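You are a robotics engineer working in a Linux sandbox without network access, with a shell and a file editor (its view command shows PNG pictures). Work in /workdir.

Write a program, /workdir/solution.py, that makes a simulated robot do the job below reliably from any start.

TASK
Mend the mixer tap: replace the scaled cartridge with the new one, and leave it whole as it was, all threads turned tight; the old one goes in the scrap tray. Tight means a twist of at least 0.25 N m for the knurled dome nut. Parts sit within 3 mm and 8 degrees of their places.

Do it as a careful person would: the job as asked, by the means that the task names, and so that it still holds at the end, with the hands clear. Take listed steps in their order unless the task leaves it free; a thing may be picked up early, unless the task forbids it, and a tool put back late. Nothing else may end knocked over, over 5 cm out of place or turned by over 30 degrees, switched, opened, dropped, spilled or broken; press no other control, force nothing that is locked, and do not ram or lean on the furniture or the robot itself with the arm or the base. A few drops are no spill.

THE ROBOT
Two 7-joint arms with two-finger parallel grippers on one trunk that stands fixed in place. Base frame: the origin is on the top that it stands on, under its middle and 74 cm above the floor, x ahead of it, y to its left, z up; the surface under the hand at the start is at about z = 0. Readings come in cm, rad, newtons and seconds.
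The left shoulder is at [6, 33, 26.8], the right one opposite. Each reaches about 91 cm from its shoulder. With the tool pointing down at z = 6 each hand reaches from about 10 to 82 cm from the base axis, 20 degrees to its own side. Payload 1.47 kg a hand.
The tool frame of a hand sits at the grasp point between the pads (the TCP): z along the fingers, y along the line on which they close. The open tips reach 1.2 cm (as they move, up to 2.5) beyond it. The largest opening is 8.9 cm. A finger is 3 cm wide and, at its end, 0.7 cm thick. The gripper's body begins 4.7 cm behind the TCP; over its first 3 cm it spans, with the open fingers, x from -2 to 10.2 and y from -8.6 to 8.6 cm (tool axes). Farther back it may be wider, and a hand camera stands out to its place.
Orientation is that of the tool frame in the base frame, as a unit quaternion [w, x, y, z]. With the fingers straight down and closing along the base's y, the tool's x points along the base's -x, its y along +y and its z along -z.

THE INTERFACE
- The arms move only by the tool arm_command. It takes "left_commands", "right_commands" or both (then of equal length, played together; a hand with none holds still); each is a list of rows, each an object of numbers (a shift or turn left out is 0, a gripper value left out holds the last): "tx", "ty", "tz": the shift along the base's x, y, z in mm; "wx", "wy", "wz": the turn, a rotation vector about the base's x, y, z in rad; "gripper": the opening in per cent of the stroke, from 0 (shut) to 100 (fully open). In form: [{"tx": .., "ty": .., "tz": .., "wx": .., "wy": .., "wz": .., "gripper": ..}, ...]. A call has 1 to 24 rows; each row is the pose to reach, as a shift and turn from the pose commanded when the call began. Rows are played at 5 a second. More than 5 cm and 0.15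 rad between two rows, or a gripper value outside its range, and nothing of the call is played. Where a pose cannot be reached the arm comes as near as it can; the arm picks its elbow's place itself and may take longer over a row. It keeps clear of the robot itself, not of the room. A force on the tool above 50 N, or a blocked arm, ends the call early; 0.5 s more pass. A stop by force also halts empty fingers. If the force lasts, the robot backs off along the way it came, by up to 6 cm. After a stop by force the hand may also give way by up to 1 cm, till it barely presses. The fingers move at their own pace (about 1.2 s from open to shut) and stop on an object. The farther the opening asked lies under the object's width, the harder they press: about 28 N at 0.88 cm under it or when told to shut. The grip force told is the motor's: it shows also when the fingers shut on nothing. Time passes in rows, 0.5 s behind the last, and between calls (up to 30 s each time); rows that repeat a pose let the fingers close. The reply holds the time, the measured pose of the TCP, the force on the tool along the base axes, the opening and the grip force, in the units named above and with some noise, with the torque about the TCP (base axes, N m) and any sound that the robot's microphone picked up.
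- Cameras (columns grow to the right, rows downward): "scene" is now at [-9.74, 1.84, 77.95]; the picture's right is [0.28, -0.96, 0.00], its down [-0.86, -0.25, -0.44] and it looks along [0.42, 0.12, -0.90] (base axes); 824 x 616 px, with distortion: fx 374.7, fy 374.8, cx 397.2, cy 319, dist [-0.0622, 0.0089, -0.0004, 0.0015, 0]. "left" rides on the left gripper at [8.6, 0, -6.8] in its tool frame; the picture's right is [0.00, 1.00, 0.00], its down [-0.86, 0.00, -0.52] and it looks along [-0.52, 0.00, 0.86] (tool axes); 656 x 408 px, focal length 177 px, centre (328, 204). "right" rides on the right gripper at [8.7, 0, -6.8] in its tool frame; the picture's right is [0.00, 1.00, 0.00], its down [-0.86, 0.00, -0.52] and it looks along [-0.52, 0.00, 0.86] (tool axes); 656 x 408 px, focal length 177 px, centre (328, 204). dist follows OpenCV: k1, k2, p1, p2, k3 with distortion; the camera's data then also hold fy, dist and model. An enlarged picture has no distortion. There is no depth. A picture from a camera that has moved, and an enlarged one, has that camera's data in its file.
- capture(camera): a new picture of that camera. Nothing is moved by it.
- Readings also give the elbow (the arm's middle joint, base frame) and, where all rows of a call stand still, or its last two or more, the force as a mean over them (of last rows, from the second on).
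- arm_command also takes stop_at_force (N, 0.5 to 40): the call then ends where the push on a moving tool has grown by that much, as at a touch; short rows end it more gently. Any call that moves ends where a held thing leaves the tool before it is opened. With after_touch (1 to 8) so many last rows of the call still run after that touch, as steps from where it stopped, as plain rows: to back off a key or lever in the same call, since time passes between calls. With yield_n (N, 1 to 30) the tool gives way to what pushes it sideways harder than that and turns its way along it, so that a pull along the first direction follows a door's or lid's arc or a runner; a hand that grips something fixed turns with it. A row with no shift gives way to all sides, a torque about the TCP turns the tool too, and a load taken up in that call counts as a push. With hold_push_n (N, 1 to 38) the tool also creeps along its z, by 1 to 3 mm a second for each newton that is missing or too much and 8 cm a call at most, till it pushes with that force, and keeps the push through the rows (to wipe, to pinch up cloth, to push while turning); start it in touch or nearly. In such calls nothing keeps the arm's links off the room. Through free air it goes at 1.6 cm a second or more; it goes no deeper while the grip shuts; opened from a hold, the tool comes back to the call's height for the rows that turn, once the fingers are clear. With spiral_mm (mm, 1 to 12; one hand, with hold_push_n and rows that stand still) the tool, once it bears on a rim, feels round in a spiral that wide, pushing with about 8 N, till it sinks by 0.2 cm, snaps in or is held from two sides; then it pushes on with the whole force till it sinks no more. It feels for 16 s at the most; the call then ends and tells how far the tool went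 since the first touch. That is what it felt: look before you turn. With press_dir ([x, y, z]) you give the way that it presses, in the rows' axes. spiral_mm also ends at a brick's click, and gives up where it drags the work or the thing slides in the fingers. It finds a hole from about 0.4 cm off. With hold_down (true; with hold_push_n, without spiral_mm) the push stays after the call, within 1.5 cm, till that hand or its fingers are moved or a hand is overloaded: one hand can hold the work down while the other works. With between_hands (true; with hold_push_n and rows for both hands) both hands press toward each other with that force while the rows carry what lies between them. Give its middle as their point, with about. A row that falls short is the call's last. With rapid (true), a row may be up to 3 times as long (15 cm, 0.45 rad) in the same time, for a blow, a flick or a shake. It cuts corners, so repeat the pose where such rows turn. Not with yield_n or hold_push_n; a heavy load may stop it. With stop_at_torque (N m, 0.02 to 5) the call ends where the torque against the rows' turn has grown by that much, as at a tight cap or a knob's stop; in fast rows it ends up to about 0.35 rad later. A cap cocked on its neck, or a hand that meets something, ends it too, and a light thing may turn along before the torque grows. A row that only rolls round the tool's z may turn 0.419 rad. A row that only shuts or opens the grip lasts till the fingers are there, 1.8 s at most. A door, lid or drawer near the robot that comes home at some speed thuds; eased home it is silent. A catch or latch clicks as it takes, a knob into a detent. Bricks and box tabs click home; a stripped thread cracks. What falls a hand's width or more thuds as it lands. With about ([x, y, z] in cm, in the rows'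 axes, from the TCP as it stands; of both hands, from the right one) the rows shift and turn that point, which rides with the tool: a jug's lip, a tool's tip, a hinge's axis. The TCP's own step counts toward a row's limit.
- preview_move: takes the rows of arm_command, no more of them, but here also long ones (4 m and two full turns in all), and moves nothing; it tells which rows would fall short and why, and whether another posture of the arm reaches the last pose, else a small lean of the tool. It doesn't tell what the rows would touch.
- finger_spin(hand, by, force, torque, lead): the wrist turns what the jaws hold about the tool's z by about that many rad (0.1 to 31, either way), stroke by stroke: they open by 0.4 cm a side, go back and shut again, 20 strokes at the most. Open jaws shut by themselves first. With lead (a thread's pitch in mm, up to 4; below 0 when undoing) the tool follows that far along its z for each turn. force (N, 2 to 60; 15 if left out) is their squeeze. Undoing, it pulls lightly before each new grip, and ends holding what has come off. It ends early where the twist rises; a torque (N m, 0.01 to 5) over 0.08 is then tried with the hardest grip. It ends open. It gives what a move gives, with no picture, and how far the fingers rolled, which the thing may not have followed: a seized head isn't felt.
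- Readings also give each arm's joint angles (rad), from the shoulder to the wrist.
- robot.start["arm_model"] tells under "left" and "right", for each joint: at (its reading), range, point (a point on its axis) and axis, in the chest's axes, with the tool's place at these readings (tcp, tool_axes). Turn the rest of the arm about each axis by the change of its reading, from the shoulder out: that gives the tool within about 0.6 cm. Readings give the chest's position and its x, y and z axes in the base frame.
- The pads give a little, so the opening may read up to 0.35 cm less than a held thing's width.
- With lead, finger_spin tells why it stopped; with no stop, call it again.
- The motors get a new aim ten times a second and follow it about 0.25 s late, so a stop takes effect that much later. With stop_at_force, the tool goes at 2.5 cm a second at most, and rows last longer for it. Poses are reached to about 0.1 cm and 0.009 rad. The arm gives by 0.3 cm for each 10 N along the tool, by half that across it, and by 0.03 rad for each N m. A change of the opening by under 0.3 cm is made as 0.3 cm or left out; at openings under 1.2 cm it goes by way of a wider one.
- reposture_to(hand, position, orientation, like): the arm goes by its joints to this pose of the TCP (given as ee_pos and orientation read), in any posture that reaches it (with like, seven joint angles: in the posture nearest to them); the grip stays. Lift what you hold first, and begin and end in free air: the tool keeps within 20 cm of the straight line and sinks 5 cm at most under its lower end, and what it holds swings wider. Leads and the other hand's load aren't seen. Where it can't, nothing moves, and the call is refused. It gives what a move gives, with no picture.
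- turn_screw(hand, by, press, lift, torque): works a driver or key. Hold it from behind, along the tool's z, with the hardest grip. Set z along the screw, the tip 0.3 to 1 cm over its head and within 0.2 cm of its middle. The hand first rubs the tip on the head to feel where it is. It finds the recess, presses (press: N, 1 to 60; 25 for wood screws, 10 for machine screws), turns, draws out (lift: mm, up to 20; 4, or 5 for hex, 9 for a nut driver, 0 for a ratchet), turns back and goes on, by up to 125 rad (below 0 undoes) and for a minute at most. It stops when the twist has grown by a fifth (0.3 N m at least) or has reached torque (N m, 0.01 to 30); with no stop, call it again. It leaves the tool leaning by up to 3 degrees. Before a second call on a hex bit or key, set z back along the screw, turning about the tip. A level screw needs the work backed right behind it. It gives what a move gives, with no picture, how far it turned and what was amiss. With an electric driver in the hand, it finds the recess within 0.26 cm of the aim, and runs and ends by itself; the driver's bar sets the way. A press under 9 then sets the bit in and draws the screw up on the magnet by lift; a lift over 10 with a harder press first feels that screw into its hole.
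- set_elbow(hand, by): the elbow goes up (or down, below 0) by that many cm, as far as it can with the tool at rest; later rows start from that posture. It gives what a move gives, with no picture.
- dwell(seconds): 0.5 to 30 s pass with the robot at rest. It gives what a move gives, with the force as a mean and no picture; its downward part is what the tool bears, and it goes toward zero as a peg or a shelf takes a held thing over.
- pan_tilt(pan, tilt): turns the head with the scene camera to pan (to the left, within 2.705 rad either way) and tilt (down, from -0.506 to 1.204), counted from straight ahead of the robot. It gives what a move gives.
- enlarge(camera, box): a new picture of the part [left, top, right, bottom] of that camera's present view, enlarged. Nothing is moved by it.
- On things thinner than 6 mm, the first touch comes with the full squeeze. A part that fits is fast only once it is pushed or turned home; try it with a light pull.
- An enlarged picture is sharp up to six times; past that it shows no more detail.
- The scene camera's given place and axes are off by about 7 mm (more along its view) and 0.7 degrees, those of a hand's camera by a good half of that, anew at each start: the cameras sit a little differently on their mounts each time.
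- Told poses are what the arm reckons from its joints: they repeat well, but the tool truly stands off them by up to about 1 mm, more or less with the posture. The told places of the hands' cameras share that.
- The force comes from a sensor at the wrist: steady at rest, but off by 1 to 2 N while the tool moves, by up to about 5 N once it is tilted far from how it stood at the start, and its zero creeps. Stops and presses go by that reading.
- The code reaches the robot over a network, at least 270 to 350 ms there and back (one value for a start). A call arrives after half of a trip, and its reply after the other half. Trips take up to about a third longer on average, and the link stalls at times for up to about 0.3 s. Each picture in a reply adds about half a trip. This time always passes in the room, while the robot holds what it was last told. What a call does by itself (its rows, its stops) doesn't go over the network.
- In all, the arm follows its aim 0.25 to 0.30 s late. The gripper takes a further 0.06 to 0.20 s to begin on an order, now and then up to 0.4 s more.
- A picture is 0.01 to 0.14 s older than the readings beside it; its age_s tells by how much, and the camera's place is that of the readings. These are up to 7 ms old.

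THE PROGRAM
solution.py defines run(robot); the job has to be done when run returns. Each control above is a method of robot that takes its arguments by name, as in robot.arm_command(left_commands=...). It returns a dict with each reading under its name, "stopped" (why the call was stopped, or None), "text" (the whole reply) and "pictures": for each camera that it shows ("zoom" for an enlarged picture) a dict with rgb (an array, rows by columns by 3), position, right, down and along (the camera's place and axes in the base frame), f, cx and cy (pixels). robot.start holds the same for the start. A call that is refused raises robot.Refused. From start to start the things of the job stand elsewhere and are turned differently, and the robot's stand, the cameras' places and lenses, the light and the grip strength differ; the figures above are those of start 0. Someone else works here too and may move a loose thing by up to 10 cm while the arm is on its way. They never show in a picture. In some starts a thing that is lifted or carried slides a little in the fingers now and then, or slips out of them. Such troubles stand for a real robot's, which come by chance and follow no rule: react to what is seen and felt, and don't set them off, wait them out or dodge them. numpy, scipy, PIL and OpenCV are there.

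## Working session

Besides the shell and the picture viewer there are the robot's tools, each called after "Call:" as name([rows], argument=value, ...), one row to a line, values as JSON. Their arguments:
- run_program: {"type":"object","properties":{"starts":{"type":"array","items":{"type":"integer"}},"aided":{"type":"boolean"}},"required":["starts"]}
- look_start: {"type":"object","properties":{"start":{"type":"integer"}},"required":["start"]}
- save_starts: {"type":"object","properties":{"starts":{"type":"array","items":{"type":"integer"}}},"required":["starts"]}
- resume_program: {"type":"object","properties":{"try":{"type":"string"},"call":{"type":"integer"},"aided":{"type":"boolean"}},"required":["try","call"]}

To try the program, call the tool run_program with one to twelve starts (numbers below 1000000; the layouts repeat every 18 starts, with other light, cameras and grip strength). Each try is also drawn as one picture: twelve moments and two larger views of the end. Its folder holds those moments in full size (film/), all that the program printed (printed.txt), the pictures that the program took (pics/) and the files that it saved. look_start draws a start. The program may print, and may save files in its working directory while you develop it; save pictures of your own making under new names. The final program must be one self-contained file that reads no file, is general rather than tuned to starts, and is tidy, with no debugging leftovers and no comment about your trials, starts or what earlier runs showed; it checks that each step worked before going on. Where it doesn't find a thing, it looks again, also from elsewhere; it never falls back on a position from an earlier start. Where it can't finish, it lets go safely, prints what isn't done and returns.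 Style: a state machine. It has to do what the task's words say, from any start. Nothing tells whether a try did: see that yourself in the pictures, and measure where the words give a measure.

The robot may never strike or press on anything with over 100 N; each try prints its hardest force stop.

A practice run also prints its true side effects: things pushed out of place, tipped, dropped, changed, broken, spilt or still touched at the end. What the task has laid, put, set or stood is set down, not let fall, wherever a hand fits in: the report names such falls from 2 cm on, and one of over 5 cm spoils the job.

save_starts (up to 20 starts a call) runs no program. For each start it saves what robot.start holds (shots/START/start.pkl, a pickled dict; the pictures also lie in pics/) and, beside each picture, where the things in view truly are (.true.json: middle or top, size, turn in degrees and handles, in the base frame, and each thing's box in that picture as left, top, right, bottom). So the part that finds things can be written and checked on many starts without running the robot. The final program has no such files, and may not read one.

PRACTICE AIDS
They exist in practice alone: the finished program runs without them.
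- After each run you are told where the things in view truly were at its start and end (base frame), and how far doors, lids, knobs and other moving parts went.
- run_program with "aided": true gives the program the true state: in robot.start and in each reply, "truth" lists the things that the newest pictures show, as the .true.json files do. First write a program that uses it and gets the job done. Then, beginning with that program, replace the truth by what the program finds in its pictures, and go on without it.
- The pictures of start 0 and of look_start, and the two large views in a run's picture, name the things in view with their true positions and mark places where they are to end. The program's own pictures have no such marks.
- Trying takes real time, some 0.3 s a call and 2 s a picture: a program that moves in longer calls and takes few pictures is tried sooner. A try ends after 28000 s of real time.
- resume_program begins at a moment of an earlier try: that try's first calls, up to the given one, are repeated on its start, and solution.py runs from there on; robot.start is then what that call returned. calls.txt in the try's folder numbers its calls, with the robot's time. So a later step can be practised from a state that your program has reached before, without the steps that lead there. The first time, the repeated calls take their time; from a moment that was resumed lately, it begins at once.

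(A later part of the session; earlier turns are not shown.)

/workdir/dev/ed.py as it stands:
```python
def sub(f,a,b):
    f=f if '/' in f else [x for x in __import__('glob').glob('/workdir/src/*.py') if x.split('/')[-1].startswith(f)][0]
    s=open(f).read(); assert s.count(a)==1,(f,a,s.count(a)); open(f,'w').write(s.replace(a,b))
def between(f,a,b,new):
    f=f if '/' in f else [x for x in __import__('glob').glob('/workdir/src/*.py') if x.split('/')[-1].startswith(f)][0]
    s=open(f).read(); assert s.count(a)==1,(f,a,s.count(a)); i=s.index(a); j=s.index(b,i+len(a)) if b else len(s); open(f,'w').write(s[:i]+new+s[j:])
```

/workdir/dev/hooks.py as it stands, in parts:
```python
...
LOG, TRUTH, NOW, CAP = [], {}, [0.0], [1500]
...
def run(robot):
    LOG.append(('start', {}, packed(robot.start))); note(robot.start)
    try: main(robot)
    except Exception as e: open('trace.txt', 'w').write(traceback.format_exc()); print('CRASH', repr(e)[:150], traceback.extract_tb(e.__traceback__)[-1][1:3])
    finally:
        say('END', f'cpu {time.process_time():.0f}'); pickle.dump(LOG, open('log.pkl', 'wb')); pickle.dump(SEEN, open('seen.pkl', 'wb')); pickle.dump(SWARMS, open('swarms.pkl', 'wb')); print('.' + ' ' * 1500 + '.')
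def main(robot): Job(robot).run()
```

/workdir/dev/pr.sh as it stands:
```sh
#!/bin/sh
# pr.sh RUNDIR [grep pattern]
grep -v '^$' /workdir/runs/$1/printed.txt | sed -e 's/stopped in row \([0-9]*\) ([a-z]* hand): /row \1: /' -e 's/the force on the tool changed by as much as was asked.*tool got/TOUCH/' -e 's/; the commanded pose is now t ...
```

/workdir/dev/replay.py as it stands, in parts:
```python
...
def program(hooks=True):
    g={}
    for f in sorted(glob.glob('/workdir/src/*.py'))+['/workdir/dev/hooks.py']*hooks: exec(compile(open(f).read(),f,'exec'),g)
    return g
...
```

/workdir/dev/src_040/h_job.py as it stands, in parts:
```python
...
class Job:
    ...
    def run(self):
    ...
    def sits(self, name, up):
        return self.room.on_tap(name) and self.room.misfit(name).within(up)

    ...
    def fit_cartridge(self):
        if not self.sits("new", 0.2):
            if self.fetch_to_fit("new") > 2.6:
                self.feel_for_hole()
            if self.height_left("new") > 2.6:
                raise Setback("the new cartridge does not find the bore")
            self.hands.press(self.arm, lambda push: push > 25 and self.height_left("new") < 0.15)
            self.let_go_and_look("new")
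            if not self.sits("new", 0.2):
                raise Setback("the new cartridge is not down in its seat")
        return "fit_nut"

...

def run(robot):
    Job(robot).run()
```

```bash
cd /workdir; cat src/c_parts.py; for d in runs/040_* runs/035_* runs/029_*; do dev/pr.sh $(basename $d) | grep -v stroke | sed -n '/== fit_cartridge/,/== fit_nut/p' | grep -A1 'pressed to' | tr '\n' ' ' | cut -c1-190; echo; done
```

```text
# ---------------------------------------------------------------- the things of the job

PARTS = ("lever", "nut", "old", "new")
LOOSE = (*PARTS, "tray")
NAMES = {"lever": "lever", "nut": "dome nut", "old": "scaled cartridge", "new": "new cartridge",
         "whole": "tap", "tray": "scrap tray", "leaflet": "leaflet"}
SEAT_HEIGHT = {"lever": 12.4, "nut": 9.6, "old": 7.7, "new": 7.7}
CLEAR_HEIGHT = {"lever": 14.2, "nut": 14.2, "old": 10.7, "new": 10.7}
MASS_CENTRE = {"lever": (0, -1.3, 1.6), "nut": (0, 0, 1.3), "old": (0, 0, 2.0), "new": (0, 0, 2.0)}
PLATE_TOP, TRAY_FLOOR = 1.0, 0.4


def tap_shape():
    bolts = [ring(0.41, 1.3, x, y, count=12) for x in (-5.6, 5.6) for y in (-4.6, 4.6)]
    spout = [(-1.5, -3, 7.35), (-1.5, -12.3, 7.45), (1.5, -12.3, 7.45), (1.5, -3, 7.35)]
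    plate = np.r_[grid((-6, -4.3, 4.3, 6), (-3, -1, 1, 3), [1]), grid((-4, -2, 0, 2, 4), (-5, 5), [1])]
    around = np.r_[grid((-8.5, 8.5), (-5, 0, 5), [0]), grid((-5, 0, 5), (-7.5, 7.5), [0])]
    return Shape([block((-7, 7), (-6, 6), (0, 1)), lathe((2.65, 1), (2.65, 9.5)), lathe((2.05, 9.5), (2.05, 10.7)),
                  beam((-2, 1.5, 5.2, 7.34), (-12.3, 1.5, 5.2, 7.45))],
                 bolts + [frame_of((-6.98, 6.98), (-5.98, 5.98), 0.97), spout, ring(2.65, 9.52), ring(2.04, 10.7)],
                 spots=[("navy", plate), ("green", around), ("bare", grid([0], np.arange(-11.5, -3.5), [7.45]))],
                 spacing=0.7)


def lever_shape():
    def on_handle(x, y, depth):
        return x, y, 2.56 - 0.1 * y - depth

    rims = [[on_handle(-1.04, -1.5, root), on_handle(-1.04, -8.7, tip), on_handle(1.04, -8.7, tip),
             on_handle(1.04, -1.5, root)] for root, tip in ((0.08, 0.08), (0.92, 0.57))]
    dots = [ring(0.28, 2.6, x, 0.39, count=12) for x in (-0.39, 0.39)]
    socket = frame_of((-0.54, 0.54), (-0.54, 0.54), 0)
    faces = [on_handle(0, y, depth) for y in np.arange(-8, -2.0) for depth in (0, 0.95 + 0.04 * y)]
    return Shape([lathe((1.89, 0), (1.89, 2.22), (1.69, 2.56)),
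                  beam((-0.95, 1.04, 1.71, 2.58), (-8.7, 1.04, 2.86, 3.35))],
                 [ring(1.69, 2.56), ring(1.89, 0, count=18), socket] + dots + rims, [(1.89, 0.3, 2.2)],
                 [("bare", np.r_[faces, circle(1.2, 2.56, 6), circle(1.3, 0, 6)])], 0.45, chrome=True)


def nut_shape():
    return Shape([lathe((2.62, 0), (2.62, 1.75), (2.36, 2.3), (1.22, 2.56))],
                 [ring(1.22, 2.56), ring(2.36, 2.3, count=48), ring(2.62, 1.14), ring(2.62, 0), ring(2.1, 0)],
                 [(2.62, 0, 1.75)], [("bare", np.r_[circle(1.8, 2.44, 12), circle(2.35, 0, 12)])], chrome=True)


def cartridge_shape(body_colour, stem_colour):
    square = [(-0.5, -0.5), (0.5, -0.5), (0.5, 0.5), (-0.5, 0.5)]
    stem = [[(x, y, 4.25), (x, y, 6.3)] for x, y in square] + [frame_of((-0.35, 0.35), (-0.49, 0.49), 6.49)]
    lugs = [[(side * x, y, z) for x, y in ((1.73, -0.2), (2.0, -0.2), (2.0, 0.2), (1.73, 0.2))]
            for side in (-1, 1) for z in (2.46, 3.1)]
    lugs += [[(x, y, 2.46), (x, y, 3.1)] for x in (-2.0, 2.0) for y in (-0.2, 0.2)]
    body = np.r_[circle(1.45, 0.8, 10), circle(1.45, 1.8, 10), circle(1.45, 2.9, 8), circle(1.0, 0.28, 4)]
    top = np.r_[circle(0.86, 3.8, 6), circle(0.22, 5.5, 4), circle(0.1, 6.2, 3)]
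    return Shape([lathe((1.73, 0), (1.73, 3.15)), lathe((1.14, 3.15), (1.14, 4.1), (1.04, 4.25)),
                  Solid(np.r_[grid((-0.5, 0.5), (-0.5, 0.5), (4.25, 6.3)), grid((-0.35, 0.35), (-0.49, 0.49), [6.49])]),
                  block((-2.0, 2.0), (-0.2, 0.2), (2.46, 3.1))],
                 [ring(1.73, 0), ring(1.73, 3.15), ring(1.14, 3.15), ring(1.12, 4.18, count=24)] + stem + lugs,
                 [(1.73, 0, 3.15), (1.14, 3.15, 4.1)], [(body_colour, body), (stem_colour, top)],
                 spacing=0.25, spot_depth=0.28)


def tray_shape():
    around = np.r_[grid((-7.7, 7.7), (-4, 0, 4), [0]), grid((-4, 0, 4), (-6.7, 6.7), [0])]
    xs, ys = (-6.32, 6.32), (-5.32, 5.32)
    sides = [[(x, -4.3, 3), (x, 4.3, 3)] for x in xs] + [[(-5.3, y, 3), (5.3, y, 3)] for y in ys]
    walls = [block((x, 0.93 * x), ys, (0, 3)) for x in xs] + [block(xs, (y, 0.92 * y), (0, 3)) for y in ys]
    return Shape(walls + [block(xs, ys, (0, TRAY_FLOOR))], sides,
                 spots=[("red", grid((-5.6, -2, 2, 5.6), (-4.6, -1.5, 1.5, 4.6), [3])), ("green", around)], spacing=0.8)


def leaflet_shape():
    def on_face(spots):
        return np.array([(u, -9.65 + 0.494 * v, 0.87 * v) for u, v in spots])

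    border = on_face([(-21, 0), (21, 0), (21, 30.45), (-21, 30.45), (-21, 0)])
    paper = on_face([(u, v) for u in (-20, -7, 7, 20) for v in (1, 7, 13.5, 20, 26)] + [(0, 29), (10, 29), (19, 29)])
    print_ = on_face([(-17, 18), (-12, 18), (-4, 4), (1, 4), (9.5, 3.5), (9.5, 9.5), (13, 3.5), (13, 9.5)])
    return Shape([Solid([(x, y, z) for x in (-21, 21) for y, z in ((-9.65, 0), (5.4, 26.5), (9.65, 0))])], [border],
                 spots=[("pale", paper), ("dark", print_), ("green", grid(np.arange(-20, 21, 5), [-12.5], [0]))],
                 spacing=2.0)


def whole_shape(tap, nut, lever):
    """The tap with its nut and lever on."""
    pieces = ((tap, shift()), (nut, shift(z=SEAT_HEIGHT["nut"])), (lever, shift(z=SEAT_HEIGHT["lever"])))
    return Shape([Solid(carry(pose, solid.corners)) for shape, pose in pieces for solid in shape.solids],
                 [carry(pose, line) for shape, pose in pieces for line in shape.creases], (),
                 [(colour, carry(pose, points)) for shape, pose in pieces[::2] for colour, points in shape.spots])


def rests(shape, tilts, yaws):
    """The poses in which a thing may lie on level ground, with its middle over the origin."""
    return [shape.grounded(turn(z=yaw) @ tilt) for tilt in tilts for yaw in np.radians(yaws)]


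SHAPES = {"tap": tap_shape(), "lever": lever_shape(), "nut": nut_shape(), "old": cartridge_shape("bare", "bare"),
          "new": cartridge_shape("blue", "pale"), "tray": tray_shape(), "leaflet": leaflet_shape()}
SHAPES["whole"] = whole_shape(SHAPES["tap"], SHAPES["nut"], SHAPES["lever"])
ALL_ROUND = range(0, 360, 10)
UPRIGHT = {name: rests(SHAPES[name], [shift()], yaws) for name, yaws in (
    ("whole", ALL_ROUND), ("tray", range(0, 180, 10)), ("leaflet", range(-200, 21, 6)), ("lever", ALL_ROUND),
    ("nut", [0]), ("old", range(0, 180, 20)), ("new", range(0, 180, 20)))}
TOPPLED = {"lever": rests(SHAPES["lever"], [turn(x=0.098) @ turn(y=angle) for angle in (-np.pi / 2, np.pi / 2)]
                          + [turn(x=0.388), turn(x=-0.08) @ turn(y=np.pi)], ALL_ROUND),
           "nut": rests(SHAPES["nut"], [turn(x=np.pi)], [0]) + rests(SHAPES["nut"], [turn(x=np.pi / 2)], ALL_ROUND),
           "old": rests(SHAPES["old"], [turn(x=np.pi / 2)], ALL_ROUND),
           "new": rests(SHAPES["new"], [turn(x=np.pi / 2)], ALL_ROUND)}
RESTS = {name: poses + TOPPLED.get(name, []) for name, poses in UPRIGHT.items()}
ALIKE_TURNS = {name: np.radians(turns) for name, turns in (
    ("lever", [0]), ("nut", range(0, 360, 15)), ("old", [0, 180]), ("new", [0, 180]), ("tray", [0, 180]))}
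PERIOD = {"lever": 2 * np.pi, "nut": 1e-3, "old": np.pi, "new": np.pi}
CAMERA_MAST = [block((-10, 8), (-2.5, 2.5), (7, 11)), lathe((5.5, 0), (5.5, 8)),
               Solid(np.r_[circle(2.5, 10) - [3, 0, 0], circle(2.5, 45) - [11, 0, 0]])]
[197 t324]   pressed to [26.91 15.64 14.6 ] [200 t327]   examine new right merit 0.73 at [26.86 15.63  7.69] yaw -45 tilt 0 | err [-0.04  0.03 -0.01] 0deg truetilt 0 

[182 t304]   pressed to [19.76 -8.39 14.8 ] [185 t307]   examine new right merit 0.70 at [19.74 -8.35  7.63] yaw 45 tilt 0 | err [-0.04  0.03 -0.08] 0deg truetilt 0 

[183 t307]   pressed to [33.95 22.6  14.71] [186 t310]   examine new left merit 0.72 at [34.02 22.68  7.78] yaw 135 tilt 0 | err [0.   0.06 0.07] -0deg truetilt 0 

[181 t314]   pressed to [34.01 22.55 14.66] [184 t317]   examine new left merit 0.77 at [33.94 22.61  7.62] yaw -44 tilt 0 | err [-0.06  0.01 -0.08] 1deg truetilt 0 

[188 t308]   pressed to [ 33.98 -22.62  14.66] [191 t310]   examine new right merit 0.71 at [ 33.95 -22.63   7.67] yaw 45 tilt 0 | err [-0.05 -0.03 -0.03] -0deg truetilt 0 

[199 t313]   pressed to [18.04 10.04 14.65] [202 t316]   examine new right merit 0.68 at [18.01 10.06  7.68] yaw 2 tilt 0 | err [ 0.01 -0.04 -0.02] 2deg truetilt 0 

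[185 t320]   pressed to [ 33.96 -22.63  14.64] [188 t323]   examine new right merit 0.71 at [ 33.9  -22.62   7.63] yaw 46 tilt 0 | err [-0.1  -0.02 -0.07] 1deg truetilt 0 

[196 t359]   pressed to [22.94 -4.87 14.67] [199 t362]   examine new right merit 0.67 at [22.98 -4.92  7.51] yaw 179 tilt 0 | err [-0.02  0.08 -0.19] -1deg truetilt 0 

[207 t356]   pressed to [19.81 -8.51 14.66] [210 t359]   examine new right merit 0.71 at [19.81 -8.5   7.64] yaw 44 tilt 0 | err [-0.09 -0.   -0.06] -1deg truetilt 0 

[222 t370]   pressed to [ 26.9  -15.54  14.63] [225 t374]   examine new right merit 0.70 at [ 26.84 -15.47   7.73] yaw 46 tilt 0 | err [-0.06  0.03  0.03] 1deg truetilt 0 

[193 t335]   pressed to [26.81 22.63 14.65] [196 t338]   examine new right merit 0.73 at [26.82 22.66  7.61] yaw 135 tilt 0 | err [-0.08 -0.04 -0.09] 0deg truetilt 0 

[190 t333]   pressed to [26.81 15.48 14.78] [193 t336]   examine new right merit 0.69 at [26.93 15.58  7.92] yaw 135 tilt 0 | err [0.13 0.08 0.22] -0deg truetilt 2 -- [230 t405]   pressed to

[186 t348]   pressed to [23.   -4.97 14.67] [189 t351]   examine new right merit 0.67 at [22.95 -5.04  7.69] yaw 180 tilt 0 | err [-0.05 -0.04 -0.01] -0deg truetilt 0 

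[213 t352]   pressed to [19.85 -8.39 14.65] [216 t355]   examine new right merit 0.74 at [19.83 -8.32  7.67] yaw 47 tilt 0 | err [ 0.02  0.07 -0.04] 1deg truetilt 0 

[220 t386]   pressed to [ 26.86 -15.53  14.65] [223 t389]   examine new right merit 0.71 at [ 26.81 -15.47   7.7 ] yaw 45 tilt 0 | err [-0.09  0.03 -0.  ] 0deg truetilt 1 

[191 t327]   pressed to [26.89 22.68 14.6 ] [194 t330]   examine new right merit 0.70 at [26.98 22.77  7.78] yaw -45 tilt 0 | err [0.07 0.05 0.07] 0deg truetilt 0 

[197 t319]   pressed to [26.9  15.63 14.65] [200 t322]   examine new right merit 0.73 at [26.86 15.62  7.62] yaw -46 tilt 0 | err [-0.04  0.02 -0.08] -1deg truetilt 0 

[198 t314]   pressed to [17.98  9.94 14.64] [201 t317]   examine new left merit 0.74 at [17.96  9.92  7.65] yaw -1 tilt 0 | err [-0.04  0.02 -0.05] -1deg truetilt 0 

[294 t488]   pressed to [18.07 25.03 14.59] [297 t491]   examine new right merit 0.68 at [18.1  25.04  7.66] yaw -180 tilt 0 | err [ 0.    0.04 -0.04] 0deg truetilt 0 

[202 t335]   pressed to [34.04 22.7  14.65] [205 t338]   examine new left merit 0.64 at [33.96 22.61  7.62] yaw 135 tilt 0 | err [-0.04  0.01 -0.08] 0deg truetilt 0 

[191 t325]   pressed to [18.06 15.09 14.68] [194 t328]   examine new right merit 0.75 at [18.08 15.05  7.6 ] yaw 180 tilt 0 | err [ 0.08 -0.05 -0.1 ] -0deg truetilt 0 

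[198 t334]   pressed to [23.01 15.06 14.66] [201 t337]   examine new right merit 0.67 at [23.05 15.    7.72] yaw 178 tilt 0 | err [-0.05  0.1   0.02] -2deg truetilt 1 

[233 t383]   pressed to [33.99 22.63 14.64] [236 t386]   examine new left merit 0.67 at [33.97 22.54  7.65] yaw -45 tilt 0 | err [-0.03 -0.06 -0.05] -0deg truetilt 0 

[184 t322]   pressed to [ 23.07 -14.86  14.68] [187 t325]   examine new right merit 0.67 at [ 23.08 -14.81   7.81] yaw -0 tilt 0 | err [0.09 0.18 0.1 ] -0deg truetilt 0 

[300 t465]   pressed to [17.95 24.96 14.66] [303 t468]   examine new right merit 0.80 at [18.16 25.08  7.81] yaw 179 tilt 1 | err [0.11 0.04 0.08] -1deg truetilt 1 

[232 t371]   pressed to [33.99 22.66 14.68] [235 t374]   examine new left merit 0.69 at [33.95 22.62  7.67] yaw 134 tilt 0 | err [-0.05  0.02 -0.03] -1deg truetilt 0 

[223 t368]   pressed to [33.95 22.68 14.64] [226 t371]   examine new left merit 0.73 at [33.93 22.59  7.59] yaw 135 tilt 0 | err [-0.07 -0.01 -0.11] 0deg truetilt 0 

[196 t338]   pressed to [ 22.96 -15.07  14.88] [199 t342]   examine new right merit 0.77 at [ 22.98 -15.09   7.7 ] yaw -2 tilt 0 | err [-0.02 -0.09 -0.  ] -2deg truetilt 0 


[211 t340]   pressed to [33.97 22.65 14.58] [214 t343]   examine new left merit 0.70 at [33.99 22.58  7.68] yaw 135 tilt 0 | err [-0.01 -0.02 -0.02] -1deg truetilt 0 

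[250 t438]   pressed to [17.85  9.6  14.59] [253 t441]   examine new right merit 0.76 at [18.01 10.07  7.89] yaw 1 tilt 1 | err [-0.05  0.12  0.15] 1deg truetilt 2 

[189 t341]   pressed to [23.07 -5.09 14.7 ] [192 t345]   examine new right merit 0.75 at [23.11 -4.82  7.87] yaw -0 tilt 1 | err [0.12 0.12 0.13] -0deg truetilt 1 

[228 t382]   pressed to [19.88 -8.44 14.63] [231 t385]   examine new right merit 0.77 at [19.77 -8.33  7.82] yaw -135 tilt 1 | err [-0.07  0.13  0.09] 0deg truetilt 2 

[216 t342]   pressed to [ 27.04 -15.52  14.62] [219 t345]   examine new right merit 0.72 at [ 27.08 -15.53   7.6 ] yaw 44 tilt 0 | err [ 0.18 -0.03 -0.1 ] -1deg truetilt 0 

[192 t315]   pressed to [26.93 22.68 14.66] [195 t318]   examine new right merit 0.68 at [26.91 22.58  7.64] yaw -45 tilt 0 | err [ 0.01 -0.12 -0.06] 0deg truetilt 0 

[190 t306]   pressed to [26.88 15.58 14.6 ] [193 t309]   examine new right merit 0.65 at [26.85 15.56  7.62] yaw -45 tilt 0 | err [-0.05 -0.04 -0.08] -0deg truetilt 0 
```

```bash
cd /workdir; dev/pr.sh 040_start321 | grep -v stroke | sed -n '1,/== fit_nut/p'; cat src/f_eyes.py
```

```text
[1 t0] == survey cpu 1
[2 t0]   examine leaflet scene merit 0.99 at [49.82 11.51  0.35] yaw -126 tilt 1 | err [ 0.87 -0.26 -0.02] -0deg truetilt 0
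[2 t0]   seek leaflet merit 0.99
[3 t0]   examine whole left merit 0.84 at [26.9  22.59  0.12] yaw -45 tilt 0
[3 t0]   seek whole merit 0.84
[4 t0]   examine tray left merit 1.00 at [14.81 -7.79  0.  ] yaw 30 tilt 0
[4 t0]   seek tray merit 1.00
[5 t0]   examine new left merit 0.80 at [13.35 18.4   0.02] yaw 40 tilt 0 | err [ 0.14 -0.12  0.01] -0deg truetilt 0
[5 t0]   seek new merit 0.80
[5 t0] == measure_tap cpu 11
[38 t62]   calibrated right 8 tap [26.83 22.64 -0.  ] -45.1 [26.9, 22.6, 10.9] -45.0 [ 0.65  0.1  -0.46] [ 0.01 -0.01  0.16]
[43 t71]   examine leaflet right merit 0.82 at [48.69 11.47  0.02] yaw -127 tilt 0 | err [-0.17 -0.04 -0.12] -1deg truetilt 0
[43 t71] == remove_lever cpu 18
[50 t85]  right took lever lean 0 roll -0.4 w 3.81 square True
[51 t88]     right stopped: None ['heard: pop'] p [26.86, 22.67, 17.47] F [0.0, 0.0, -1.5] w 3.81
[52 t89]   park lever stance 0
[58 t98]   load lever seen True at [ 30.19 -13.94   7.5 ] yaw 32 tilt 3 | err [-0.04  0.21  0.29] 0deg truetilt 2
[61 t104]     right stopped: row 6: TOUCH p [30.16, -14.2, 2.74] F [0.6, -0.6, 0.5] w 3.81
[61 t104]   lowered lever to [ 30.22 -14.1    0.  ] left 0.01
[64 t107]   examine lever right merit 0.90 at [ 30.19 -14.23   0.03] yaw 32 tilt 0 | err [-0.02  0.07  0.02] -0deg truetilt 0
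[64 t107] == remove_nut cpu 19
[72 t124]  right took nut lean 0 roll 0.1 w 5.28 square True
[78 t131]     right stopped: row 5: TOUCH p [26.81, 22.59, 12.23] F [0.0, -2.1, 0.1] w 5.28
[86 t148]     right stopped: row 5: TOUCH p [26.9, 22.65, 12.33] F [0.6, -2.0, -0.1] w 5.28
[94 t164]     right stopped: row 6: TOUCH p [26.92, 22.63, 12.47] F [1.3, -0.5, -0.7] w 5.25
[102 t181]     right stopped: row 5: TOUCH p [26.89, 22.65, 12.58] F [2.8, -0.3, -1.0] w 5.28
[110 t198]     right stopped: row 7: TOUCH p [26.92, 22.65, 12.72] F [2.7, 0.1, -1.2] w 5.28
[120 t220]   park nut stance 0
[128 t232]   load nut seen True at [26.13  7.11  7.51] yaw -57 tilt 1 | err [0.05 0.02 0.08] -0deg truetilt 0
[131 t237]     right stopped: row 6: TOUCH p [25.85, 6.85, 2.62] F [0.3, 0.0, 0.2] w 5.28
[131 t237]   lowered nut to [26.  7.  0.] left 0.06
[134 t240]   examine nut right merit 0.90 at [25.88  6.98  0.11] yaw -60 tilt 1 | err [-0.01 -0.01  0.09] 0deg truetilt 0
[134 t240] == scrap_old cpu 20
[140 t256]  right took old lean 0 roll -0.4 w 0.99 square True
[147 t267]   examine tray right merit 0.80 at [14.29 -8.11 -0.01] yaw 29 tilt 0 | err [-0.11 -0.12 -0.02] 0deg truetilt 0
[151 t271]   examine tray right merit 0.85 at [14.34 -8.11  0.  ] yaw 29 tilt 0 | err [-0.06 -0.11 -0.  ] 0deg truetilt 0
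[152 t271]   load old seen True at [14.33 -8.14  7.76] yaw -109 tilt 0 | err [-0.06 -0.04 -0.15] 0deg truetilt 0
[155 t277]     right stopped: row 7: TOUCH p [14.29, -8.06, 7.34] F [-0.1, 0.1, 0.6] w 0.99
[155 t277]   lowered old to [14.29 -8.11  0.39] left -0.14
[158 t280]   examine old right merit 0.82 at [14.26 -8.08  0.41] yaw -110 tilt 0 | err [-0.05 -0.08  0.01] -1deg truetilt 0
[158 t280] == fit_cartridge cpu 27
[163 t287]   examine new right merit 0.79 at [13.19 18.46  0.01] yaw 40 tilt 0 | err [-0.02 -0.05  0.01] -0deg truetilt 0
[166 t294]  right took new lean 0 roll -2.3 w 0.99 square True
[172 t302]   load new seen True at [26.87 22.68 12.12] yaw 135 tilt 0 | err [-0.03 -0.02 -0.08] 0deg truetilt 0
[175 t308]     right stopped: row 9: TOUCH p [26.86, 22.68, 16.61] F [0.7, 1.2, 0.1] w 0.99
[175 t308]   lowered new to [26.83 22.64  7.7 ] left 1.84
[193 t335]   pressed to [26.81 22.63 14.65]
[196 t338]   examine new right merit 0.73 at [26.82 22.66  7.61] yaw 135 tilt 0 | err [-0.08 -0.04 -0.09] 0deg truetilt 0
[196 t338] == fit_nut cpu 28


# ---------------------------------------------------------------- seeing

CAMERAS = ("scene", "left", "right")
SEARCH_STEP = {"leaflet": 2.0, "whole": 1.0, "tray": 1.0}
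MISTAKEN_TURNS = {"old": range(30, 180, 30), "new": range(30, 180, 30), "tray": [90]}
FAINT, CREDIBLE, SURE, CERTAIN = 0.25, 0.45, 0.58, 0.7


class Sighting(NamedTuple):
    merit: float
    pose: np.ndarray

    def bears_out(self, pose):
        return self.merit > FAINT and alike(self.pose, pose, 1.2, 0.2)


class Eyes:
    """Takes pictures and measures the things in them."""

    def __init__(self, link, room):
        self.link, self.room = link, room
        self.arms = {arm.side: arm for arm in room.arms}
        self.first = dict(link.pictures)
        self.mounts = {side: inverse(arm.pose) @ camera_pose(self.first[side]) for side, arm in self.arms.items()}
        self.corrections = dict.fromkeys(CAMERAS, np.eye(4))
        self.calibrated = set()

    def wide(self, camera):
        if camera not in self.link.pictures:
            self.link.pictures[camera] = self.link.call("capture", camera=camera)["pictures"][camera]
        return View(self.link.pictures[camera], self.corrections[camera])

    def foreseen(self, side, tool):
        """The geometry of a hand camera's view with the tool at a pose."""
        return View(self.first[side], self.corrections[side], tool @ self.mounts[side])

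    def close_up(self, camera, points, margin):
        """An enlarged view of some points with a margin round them."""
        view = self.wide(camera) if camera == "scene" else self.foreseen(camera, self.arms[camera].pose)
        pixels = np.clip(view.project(points), 0, view.size)
        spans = np.ptp(pixels, axis=0) / 2 + margin * view.scale(points.mean(0))
        half = view.size * np.clip((spans / view.size).max(), 1 / 12, 0.5)
        if half[0] > 0.4 * view.size[0]:
            return self.wide(camera)
        centre = np.clip((pixels.max(0) + pixels.min(0)) / 2, half, view.size - half)
        reply = self.link.call("enlarge", camera=camera, box=np.r_[centre - half, centre + half].tolist())
        return View(reply["pictures"]["zoom"], self.corrections[camera])

    def examine(self, name, camera, guess):
        """What a close-up shows of a thing near a guess."""
        view = self.close_up(camera, carry(guess, SHAPES[name].corners), 2.0)
        sight = self.on_the_tap if name in PARTS and self.room.over_tap(guess) else self.on_the_table
        merit, pose = sight(name, view, guess)
        twins = [pose @ turn(z=angle) for angle in ALIKE_TURNS.get(name, [0])]
        return Sighting(merit, min(twins, key=lambda each: apart(each, guess)[1]))

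    def on_the_table(self, name, view, guess):
        shape, step, hidden = SHAPES[name], SEARCH_STEP.get(name, 0.5), self.room.hider(name)
        search = Search(view, shape, hidden)

        def merit(fit):
            return fit.support * search.tint(fit.pose)[0]

        offsets = step * np.arange(-4, 5)
        places = self.room.ground(carry(guess, shape.middle) + grid(offsets, offsets, [0]), name)
        starts = [pose for _, pose in search.best_in(RESTS[name], places, step)]
        level = (0.8 * step, 0.8 * step, 0.2 if name in ("whole", "leaflet") else 0.06, 0.01, 0.01, 0.1)
        fit = best_fit(shape, view, starts, [level], hidden, lambda each: merit(each) * each.count ** 0.25)
        starts = [fit.pose @ turn(z=np.radians(angle)) for angle in (0, *MISTAKEN_TURNS.get(name, ()))]
        spreads = [level] + [(0.4, 0.4, 0.3, 0.15, 0.15, 0.1)] * (name in PARTS)
        fit = best_fit(shape, view, starts, spreads, hidden, merit)
        return Sighting(merit(fit) ** (2 if shape.chrome else 1), fit.pose)

    def on_the_tap(self, name, view, guess):
        def merit(fit):
            return fit.support ** 2 * min(1.0, fit.count / 50)

        slack, seat = 0.02 if view.scale(place_of(guess)) > 20 else 0.5, self.room.seat(name)
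        bases = [seat @ shift(z=height) for height in np.arange(0, 3.1, 0.75)]
        if apart(guess, seat)[0] > 0.8:
            bases.append(guess)
        turns = np.radians({"lever": (0, -25, 25), "nut": [0]}.get(name, (0, 45, 90, 135)))
        spreads = [(slack, slack, 0.35, 0, 0, 0.15), (0.2, 0.2, 0.2, 0.05, 0.05, 0.1), (0.4, 0.4, 0.4, 0.2, 0.2, 0.1)]
        starts = [base @ turn(z=angle) for base in bases for angle in turns]
        fit = best_fit(SHAPES[name], view, starts, spreads, self.room.hider(name), merit)
        return Sighting(merit(fit), fit.pose)

    def seek(self, name, near):
        """The best sighting of a thing in the present views of all cameras; near is where it was last, or None."""
        step, guesses = SEARCH_STEP.get(name, 0.5), []
        places = self.room.ground(self.room.open_mat(step), name)
        if name in PARTS and near is not None and self.room.over_tap(near, 8):
            guesses += [(-2.0, (side, self.room.seat(name))) for side in self.calibrated]
        for camera in CAMERAS:
            search = Search(self.wide(camera), SHAPES[name], self.room.hider(name))
            trust = 0.1 * (camera in self.calibrated) - 0.05 * (camera == "scene")
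            guesses += [(-score - trust, (camera, pose))
                        for score, pose in search.guesses(RESTS[name], places, step, 5) if score > 0.25]
        best = Sighting(0.0, np.eye(4))
        for camera, pose in cheapest(guesses)[:4]:
            best = max(best, self.examine(name, camera, pose), key=lambda sighting: sighting.merit)
            if best.merit > CERTAIN:
                break
        return best

    def scan(self, name, view):
        """A search for a part in what a view shows of the table."""
        hidden = self.room.hider(name)
        return Search(view, SHAPES[name], lambda _, points: hidden(view, points) | (self.room.mat.margin(points) == 0))

    def oddest(self, scans, tried):
        """The place, but for some, where several scans show most of what may be a lost part; or None."""
        around_tap = carry(self.room.poses["tap"], grid(np.arange(-6, 7), np.arange(-12, 7), np.arange(4, 19, 1.5)))
        places = np.r_[self.room.open_mat(0.5) + [0, 0, 2], around_tap]
        for place in tried:
            places = places[np.linalg.norm((places - place)[:, :2], axis=1) > 5]
        oddness = sum(scan.oddness(3.0)[scan.view.cells(places)] for scan in scans) - 0.02 * places[:, 2]
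        return places[oddness.argmax()] if oddness.max() > 0.3 else None

    def has_sight_of(self, arm, name):
        """Whether nothing stands between a hand's camera and a thing."""
        points = carry(self.room.poses[name], SHAPES[name].points)
        return self.room.hider(name)(self.foreseen(arm.side, arm.pose), points).mean() < 0.4

    def shows_mat(self, side, points):
        """Whether a hand's camera sees the mat at those of some points that it can see."""
        view = self.wide(side)
        pixels = view.project(points)
        seen = view.shows(pixels) & ~self.room.hider()(view, points)
        return (view.sample(view.colours["green"], pixels)[seen] < 0.5).sum() < 0.12 * len(points)

    def measure_load(self, arm):
        """Measures how a part lies between the fingers; tells whether that could be seen."""
        name = arm.held
        view = self.close_up(arm.side, carry(arm.load_pose, SHAPES[name].corners), 1.5)
        tool = view.told @ inverse(self.mounts[arm.side])
        twist = 0.03 if name == "lever" else 0.0
        spreads = [(0.04, 0.02, 0.3, 0, 0.005, twist), (0.25, 0.04, 0.25, 0.01, 0.08, twist),
                   (0.5, 0.04, 0.5, 0.02, 0.25, twist)]
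        fit = best_fit(SHAPES[name], view, [tool @ inverse(arm.hold.tool)], spreads, self.room.hider(name),
                       lambda fit: fit.support, tool @ shift(z=1.3))
        if fit.support > CREDIBLE:
            arm.hold = arm.hold._replace(tool=inverse(fit.pose) @ tool)
        return fit.support > CREDIBLE

    def calibrate(self, side, shape, shots):
        """Finds the error of a camera's mount from some (view, hider) of the tap, and gives the tap's pose."""
        first = standing(*self.room.poses["tap"][:2, 3], 0, yaw_of(self.room.poses["tap"]))
        poses = [Fit(shape, view, first, (1.0, 1.0, 0.5, 0.01, 0.01, 0.04), hidden).pose for view, hidden in shots]
        errors, spread = np.zeros(10), np.array([0.4, 0.4, 0.4, 0.01, 0.01, 0.01, 2.0, 2.0, 0.03, 0.1])

        def misses(trial):
            for trace in traces:
                trace.view.correct(shift(*trial[:3]) @ turn(*trial[3:6]))
            return np.concatenate([(trace.offsets(first @ standing(*trial[6:])) - targets) * weights * 4 / trace.noise
                                   for trace, (targets, weights) in zip(traces, matches)] + [trial / spread])

        for slack in (0.1, 0.08, 0.04):
            traces = [Trace(view, shape, pose, hidden, 4 * slack) for (view, hidden), pose in zip(shots, poses)]
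            matches = [trace.nearest(np.zeros(len(trace.points)), slack) for trace in traces]
            errors = least_squares(misses, errors, x_scale=spread, loss="soft_l1").x
            misses(errors)
            poses = [first @ standing(*errors[6:])] * len(shots)
        if ramp(np.concatenate([weights for _, weights in matches]), 0.2, 0.5).mean() < 0.55:
            raise Setback("the views of the tap do not agree")
        self.corrections[side] = shift(*errors[:3]) @ turn(*errors[3:6])
        self.calibrated.add(side)
        return poses[0]
```

```bash
cd /workdir/dev; python - <<'E'
from ed import *
import re
p='/workdir/src/h_job.py'; s=open(p).read()
print(s.count('self.sits("new", 0.2)'))
s=s.replace('self.sits("new", 0.2)','self.sits("new", 0.28)'); open(p,'w').write(s)
p='/workdir/dev/hooks.py'; s=open(p).read()
s=s.replace("print('.' + ' ' * 1500 + '.')","print('.' + ' ' * 2600 + '.'); print('SUMMARY', ' | '.join(SAID))")
s=s.replace("def run(robot):\n    LOG.append(('start'","SAID, _print = [], print\ndef print(*a):\n    _print(*a)\n    if a and str(a[0]).startswith(('Setback', 'Giving', 'Not done', 'The ', 'CRASH')): SAID.append(' '.join(map(str, a)).replace('Setback in ', 'S:').replace('The dome nut withstands', '').replace('The tap is mended.', 'OK')[:90])\ndef run(robot):\n    LOG.append(('start'")
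open(p,'w').write(s)
E
cd /workdir; dev/build.sh dev/hooks.py; tail -14 solution.py | cut -c1-200
```

```text
2
wrap(Hands, 'press', lambda r, s, a, e: say(f"  pressed to {place_of(a.pose)}"))
wrap(Strokes, 'roll', lambda r, s, g, step, **k: s.arm.held and say(f"   stroke done {s.done:.2f} of {s.first:.1f}..{s.last:.1f} turned {s.turned:.2f} M {s.arm.reading('moment')} F {s.arm.force} j {s.
for _n in [*STEPS, 'take_stock', 'withdraw']: wrap(Job, _n, before=lambda s, _n=_n: say('==', _n, f'cpu {time.process_time():.0f}'))
SAID, _print = [], print
def print(*a):
    _print(*a)
    if a and str(a[0]).startswith(('Setback', 'Giving', 'Not done', 'The ', 'CRASH')): SAID.append(' '.join(map(str, a)).replace('Setback in ', 'S:').replace('The dome nut withstands', '').replace('Th
def run(robot):
    LOG.append(('start', {}, packed(robot.start))); note(robot.start)
    try: main(robot)
    except Exception as e: open('trace.txt', 'w').write(traceback.format_exc()); print('CRASH', repr(e)[:150], traceback.extract_tb(e.__traceback__)[-1][1:3])
    finally:
        say('END', f'cpu {time.process_time():.0f}'); pickle.dump(LOG, open('log.pkl', 'wb')); pickle.dump(SEEN, open('seen.pkl', 'wb')); pickle.dump(SWARMS, open('swarms.pkl', 'wb')); print('.' + ' '
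def main(robot): Job(robot).run()
```

Call:
run_program(starts=[323,324,325,326,327,328,329,330,331,332,333,334], aided=true)

```text
start 323: the program ran to its end; ended at 553 s after 303 calls; force stops 0; side effects: none; picture: runs/041_start323/film.png
truly, at the start (base frame, cm): new cartridge middle [22.4, -5.2, 3.3], turned -21.0 degrees; knurled dome nut middle [18.0, 10.0, 10.9], turned 0.0 degrees; tap lever middle [18.0, 6.5, 14.1], turned 0.0 degrees; scrap top [23.5, -18.8, 0.4], turned -57.0 degrees; leaflet middle [49.2, 2.0, 13.3], turned -94.0 degrees; scrap tray middle [23.5, -18.8, 1.5], turned -57.0 degrees
truly, at the end (base frame, cm): new cartridge middle [18.0, 9.9, 11.0], turned 0.0 degrees; knurled dome nut middle [18.0, 10.0, 10.9], turned -4.0 degrees; tap lever middle [18.0, 6.5, 14.1], turned 1.0 degrees; scaled cartridge middle [23.7, -19.4, 3.7], turned 19.0 degrees; scrap top [23.5, -18.8, 0.4], turned -57.0 degrees; scrap tray middle [23.5, -18.8, 1.5], turned -57.0 degrees; leaflet middle [49.2, 2.0, 13.3], turned -94.0 degrees
                                                                                                                                                                                                                                                                                                                                                                                                                                                                                                                                                                                                                                                                                                                                                                                                                                                                                                                                                                                                                                                                                                                                                                                                                                                                                                                                      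                                                                                                                                                                                                                                                                                                                                                                                                                                                                                                                                                                                                                                                                                                                                                                                                                                                                                                                                                                                                                                                                                                                                                                                                                                    .
SUMMARY  0.54 N m. | OK

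start 324: the program ran to its end; ended at 835 s after 488 calls; force stops 0; side effects: none; picture: runs/041_start324/film.png
truly, at the start (base frame, cm): new cartridge middle [13.0, 10.1, 3.3], turned 11.0 degrees; knurled dome nut middle [18.0, 25.0, 10.9], turned 0.0 degrees; tap lever middle [18.0, 21.5, 14.1], turned 0.0 degrees; scrap top [18.9, -10.4, 0.4], turned -65.0 degrees; leaflet middle [39.6, 37.4, 13.3], turned -75.0 degrees
truly, at the end (base frame, cm): new cartridge middle [18.1, 25.0, 11.0], turned 0.0 degrees; knurled dome nut middle [18.0, 25.0, 10.9], turned 35.0 degrees; tap lever middle [18.1, 21.5, 14.1], turned 1.0 degrees; scaled cartridge middle [19.1, -10.5, 3.7], turned 60.0 degrees; scrap top [18.9, -10.4, 0.4], turned -65.0 degrees; scrap tray middle [18.9, -10.4, 1.5], turned -65.0 degrees; leaflet middle [39.6, 37.4, 13.3], turned -75.0 degrees
                                                                                                                                                                                                                                                                                                                                                                                                                                                                                                                                                                                                                                                                                                                                                                                                                                                                                                                                                                                                                                                                                                                                                                                                                                                                                                                                                                                                                                                                                                                                      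                                                                                                                                                                                                                                                                                                                                                                                                                                                                                                                                                                                                                                                                                                                                                                                                                                                                                                                                                                                                                                    .
SUMMARY  0.48 N m. | OK

start 325: the program ran to its end; ended at 615 s after 331 calls; force stops 0; side effects: none; picture: runs/041_start325/film.png
truly, at the start (base frame, cm): new cartridge middle [21.1, 26.3, 3.3], turned -143.0 degrees; knurled dome nut middle [33.9, 22.6, 10.9], turned -45.0 degrees; tap lever middle [31.5, 20.2, 14.1], turned -45.0 degrees; scrap top [20.8, 10.5, 0.4], turned -53.0 degrees; leaflet middle [52.7, 6.1, 13.3], turned -130.0 degrees
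truly, at the end (base frame, cm): new cartridge middle [34.0, 22.6, 11.0], turned -45.0 degrees; knurled dome nut middle [33.9, 22.6, 10.9], turned -59.0 degrees; tap lever middle [31.5, 20.2, 14.1], turned -45.0 degrees; scaled cartridge middle [20.7, 10.8, 3.7], turned -57.0 degrees; scrap top [20.8, 10.5, 0.4], turned -53.0 degrees; scrap tray middle [20.8, 10.5, 1.5], turned -53.0 degrees; leaflet middle [52.7, 6.1, 13.3], turned -130.0 degrees
                                                                                                                                                                                                                                                                                                                                                                                                                                                                                                                                                                                                                                                                                                                                                                                                                                                                                                                                                                                                                                                                                                                                                                                                                                                                                                                                                                                                                                                                                                                                                                                                                                                                                                                                                                                                                                                                                                                                                                                                                         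                                                                                                                                                                                                                                                                                                                                                                                                                                                                                                                                                 .
SUMMARY  0.50 N m. | OK

start 326: the program ran to its end; ended at 1502 s after 897 calls; force stops 0; side effects: none; picture: runs/041_start326/film.png
truly, at the start (base frame, cm): new cartridge middle [11.0, 1.2, 3.3], turned 122.0 degrees; knurled dome nut middle [18.0, 15.0, 10.9], turned 0.0 degrees; tap lever middle [18.0, 11.5, 14.1], turned 0.0 degrees; scrap top [18.8, -15.9, 0.4], turned -118.0 degrees; leaflet middle [49.8, 3.4, 13.3], turned -103.0 degrees
truly, at the end (base frame, cm): new cartridge middle [18.0, 15.0, 11.0], turned 0.0 degrees; knurled dome nut middle [43.2, -10.8, 1.6], turned -36.0 degrees; tap lever middle [33.9, 15.0, 1.7], turned -30.0 degrees; scaled cartridge middle [19.9, -14.3, 3.7], turned -36.0 degrees; scrap top [18.8, -15.9, 0.4], turned -118.0 degrees
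                                                                                                                                                                                                                                                                                                                                                                                                                                                                                                                                                                                                                                                                                                                                                                                                                                                                                                                                                                                                                                                                                                                                                                                                                                                                                                                                                                                                                                                                                                                                                                                                                                                                                                                                                                                                                                                                                                                                                                                                                                                                                                                                                                                                                                                                                                                          .
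SUMMARY S:undoing the dome nut: the dome nut slipped out of the fingers. | S:setting the dome nut on: the dome nut slipped out of the fingers. | S:setting the dome nut on: a move was stopped: out of reach. | CRASH RuntimeError('dev time cap') (2352, 'after_call')

start 327: the program ran to its end; ended at 589 s after 314 calls; force stops 0; side effects: none; picture: runs/041_start327/film.png
truly, at the start (base frame, cm): new cartridge middle [15.7, 23.6, 3.3], turned -70.0 degrees; knurled dome nut middle [23.0, 15.0, 10.9], turned 0.0 degrees; tap lever middle [23.0, 11.5, 14.1], turned 0.0 degrees; scrap top [29.2, -13.9, 0.4], turned -87.0 degrees; leaflet middle [53.1, 4.7, 13.3], turned -69.0 degrees; scrap tray middle [29.2, -13.9, 1.5], turned -87.0 degrees
truly, at the end (base frame, cm): new cartridge middle [23.0, 15.0, 11.0], turned 0.0 degrees; knurled dome nut middle [23.0, 15.0, 10.9], turned -27.0 degrees; tap lever middle [23.1, 11.5, 14.1], turned 1.0 degrees; scaled cartridge middle [29.4, -14.1, 3.7], turned -51.0 degrees; scrap top [29.2, -13.9, 0.4], turned -87.0 degrees; scrap tray middle [29.2, -13.9, 1.5], turned -87.0 degrees; leaflet middle [53.1, 4.7, 13.3], turned -69.0 degrees
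                                                                                                                                                                                                                                                                                                                                                                                                                                                                                                                                                                                                                                                                                                                                                                                                                                                                                                                                                                                                                                                                                                                                                                                                                                                                                                                                                                                                                                                                                                                                                                                                                                                                                                                                                                                                                                                                                                                                                                                                                                                                                                                                                                                                                                                                                                                                                                                                                                                                                                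                                                                          .
SUMMARY  0.56 N m. | OK

start 328: the program ran to its end; ended at 618 s after 333 calls; force stops 0; side effects: none; picture: runs/041_start328/film.png
truly, at the start (base frame, cm): new cartridge middle [18.6, 25.5, 3.3], turned -87.0 degrees; knurled dome nut middle [33.9, 22.6, 10.9], turned -45.0 degrees; tap lever middle [31.5, 20.2, 14.1], turned -45.0 degrees; scrap top [17.7, -7.7, 0.4], turned -137.0 degrees; leaflet middle [50.4, 11.0, 13.3], turned -129.0 degrees
truly, at the end (base frame, cm): new cartridge middle [34.0, 22.6, 11.0], turned -45.0 degrees; knurled dome nut middle [33.9, 22.6, 10.9], turned -47.0 degrees; tap lever middle [31.5, 20.2, 14.1], turned -44.0 degrees; scaled cartridge middle [17.8, -7.7, 3.7], turned 106.0 degrees; scrap top [17.7, -7.7, 0.4], turned -137.0 degrees; scrap tray middle [17.7, -7.7, 1.5], turned -137.0 degrees; leaflet middle [50.4, 11.0, 13.3], turned -129.0 degrees
                                                                                                                                                                                                                                                                                                                                                                                                                                                                                                                                                                                                                                                                                                                                                                                                                                                                                                                                                                                                                                                                                                                                                                                                                                                                                                                                                                                                                     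                                                                                                                                                                                                                                                                                                                                                                                                                                                                                                                                                                                                                                                                                                                                                                                                                                                                                                                                                                                                                                                                                                                                                     .
SUMMARY  0.44 N m. | OK

start 329: the program ran to its end; ended at 599 s after 322 calls; force stops 0; side effects: none; picture: runs/041_start329/film.png
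truly, at the start (base frame, cm): new cartridge middle [29.5, -32.1, 3.3], turned -7.0 degrees; knurled dome nut middle [23.0, -15.0, 10.9], turned 0.0 degrees; tap lever middle [23.0, -18.5, 14.1], turned 0.0 degrees; scrap top [17.2, -47.9, 0.4], turned -92.0 degrees; leaflet middle [50.8, -11.6, 13.3], turned -102.0 degrees; scrap tray middle [17.2, -47.9, 1.5], turned -92.0 degrees
truly, at the end (base frame, cm): knurled dome nut middle [23.0, -15.0, 10.9], turned -73.0 degrees; tap lever middle [23.0, -18.5, 14.1], turned 0.0 degrees; scaled cartridge middle [17.6, -47.6, 3.7], turned -142.0 degrees; scrap top [17.2, -47.9, 0.4], turned -92.0 degrees; scrap tray middle [17.2, -47.9, 1.5], turned -92.0 degrees
                                                                                                                                                                                                                                                                                                                                                                                                                                                                                                                                                                                                                                                                                                                                                                                                                                                                                                                                                                                                                                                                                                                                                                                                                                                                                                                                                                                                                                                                                                                                                                                                                                                                                                                                    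                                                                                                                                                                                                                                                                                                                                                                                                                                                                                                                                                                                                                                                                                                                                                                                                                                      .
SUMMARY  0.42 N m. | OK

start 330: the program ran to its end; ended at 602 s after 321 calls; force stops 0; side effects: none; picture: runs/041_start330/film.png
truly, at the start (base frame, cm): new cartridge middle [30.7, -1.2, 3.3], turned 9.0 degrees; knurled dome nut middle [19.8, -8.5, 10.9], turned 45.0 degrees; tap lever middle [22.2, -10.9, 14.1], turned 45.0 degrees; scrap top [49.8, -26.6, 0.4], turned -67.0 degrees; leaflet middle [48.1, 4.2, 13.3], turned -50.0 degrees; scrap tray middle [49.8, -26.6, 1.5], turned -67.0 degrees
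truly, at the end (base frame, cm): new cartridge middle [19.8, -8.4, 11.0], turned 45.0 degrees; knurled dome nut middle [19.8, -8.5, 10.9], turned 59.0 degrees; tap lever middle [22.3, -10.9, 14.1], turned 46.0 degrees; scaled cartridge middle [49.7, -26.7, 3.7], turned -82.0 degrees; scrap top [49.8, -26.6, 0.4], turned -67.0 degrees; scrap tray middle [49.8, -26.6, 1.5], turned -67.0 degrees; leaflet middle [48.1, 4.2, 13.3], turned -50.0 degrees
                                                                                                                                                                                                                                                                                                                                                                                                                                                                                                                                                                                                                                                                                                                                                                                                                                                                                                                                                                                                                                                                                                                                                                                                                                                                                                                                                                                                                                                                                                                                                                                                                                                                                                                                                                                                                                                                                                                                                                                                                         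                                                                                                                                                                                                                                                                                                                                                                                                                                                                                                                                                 .
SUMMARY  0.51 N m. | OK

start 331: the program ran to its end; ended at 617 s after 352 calls; force stops 0; side effects: none; picture: runs/041_start331/film.png
truly, at the start (base frame, cm): new cartridge middle [18.0, 14.4, 3.3], turned 73.0 degrees; knurled dome nut middle [33.9, 22.6, 10.9], turned -45.0 degrees; tap lever middle [31.5, 20.2, 14.1], turned -45.0 degrees; scrap top [23.7, -0.5, 0.4], turned 160.0 degrees; leaflet middle [56.4, 12.6, 13.3], turned -118.0 degrees; scrap tray middle [23.7, -0.5, 1.5], turned 160.0 degrees
truly, at the end (base frame, cm): new cartridge middle [34.0, 22.6, 11.0], turned 135.0 degrees; knurled dome nut middle [33.9, 22.6, 10.9], turned -48.0 degrees; tap lever middle [31.5, 20.2, 14.1], turned -44.0 degrees; scaled cartridge middle [23.8, -0.7, 3.7], turned -152.0 degrees; scrap top [23.7, -0.5, 0.4], turned 160.0 degrees; scrap tray middle [23.7, -0.5, 1.5], turned 160.0 degrees; leaflet middle [56.4, 12.6, 13.3], turned -118.0 degrees
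                                                                                                                                                                                                                                                                                                                                                                                                                                                                                                                                                                                                                                                                                                                                                                                                                                                                                                                                                                                                                                                                                                                                                                                                                                                                                                                                                                                                                                                                                                                                                                                                                                                                                                                                                                                                                                                                                                                                                                                                                                                                                                                                                                                                                                                                                                                                                                                                                                                                                                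                                                                          .
SUMMARY  0.48 N m. | OK

start 332: the program ran to its end; ended at 683 s after 361 calls; force stops 0; side effects: none; picture: runs/041_start332/film.png
truly, at the start (base frame, cm): new cartridge middle [23.6, 12.4, 3.3], turned -132.0 degrees; knurled dome nut middle [33.9, 22.6, 10.9], turned -45.0 degrees; tap lever middle [31.5, 20.2, 14.1], turned -45.0 degrees; scrap top [25.1, -2.2, 0.4], turned -51.0 degrees; leaflet middle [60.5, 14.3, 13.3], turned -116.0 degrees; scrap tray middle [25.1, -2.2, 1.5], turned -51.0 degrees
truly, at the end (base frame, cm): knurled dome nut middle [33.9, 22.6, 10.9], turned -46.0 degrees; tap lever middle [31.6, 20.1, 14.1], turned -43.0 degrees; scaled cartridge middle [25.1, -2.5, 3.7], turned -152.0 degrees; scrap top [25.1, -2.2, 0.4], turned -51.0 degrees; scrap tray middle [25.1, -2.2, 1.5], turned -51.0 degrees; leaflet middle [60.5, 14.3, 13.3], turned -116.0 degrees
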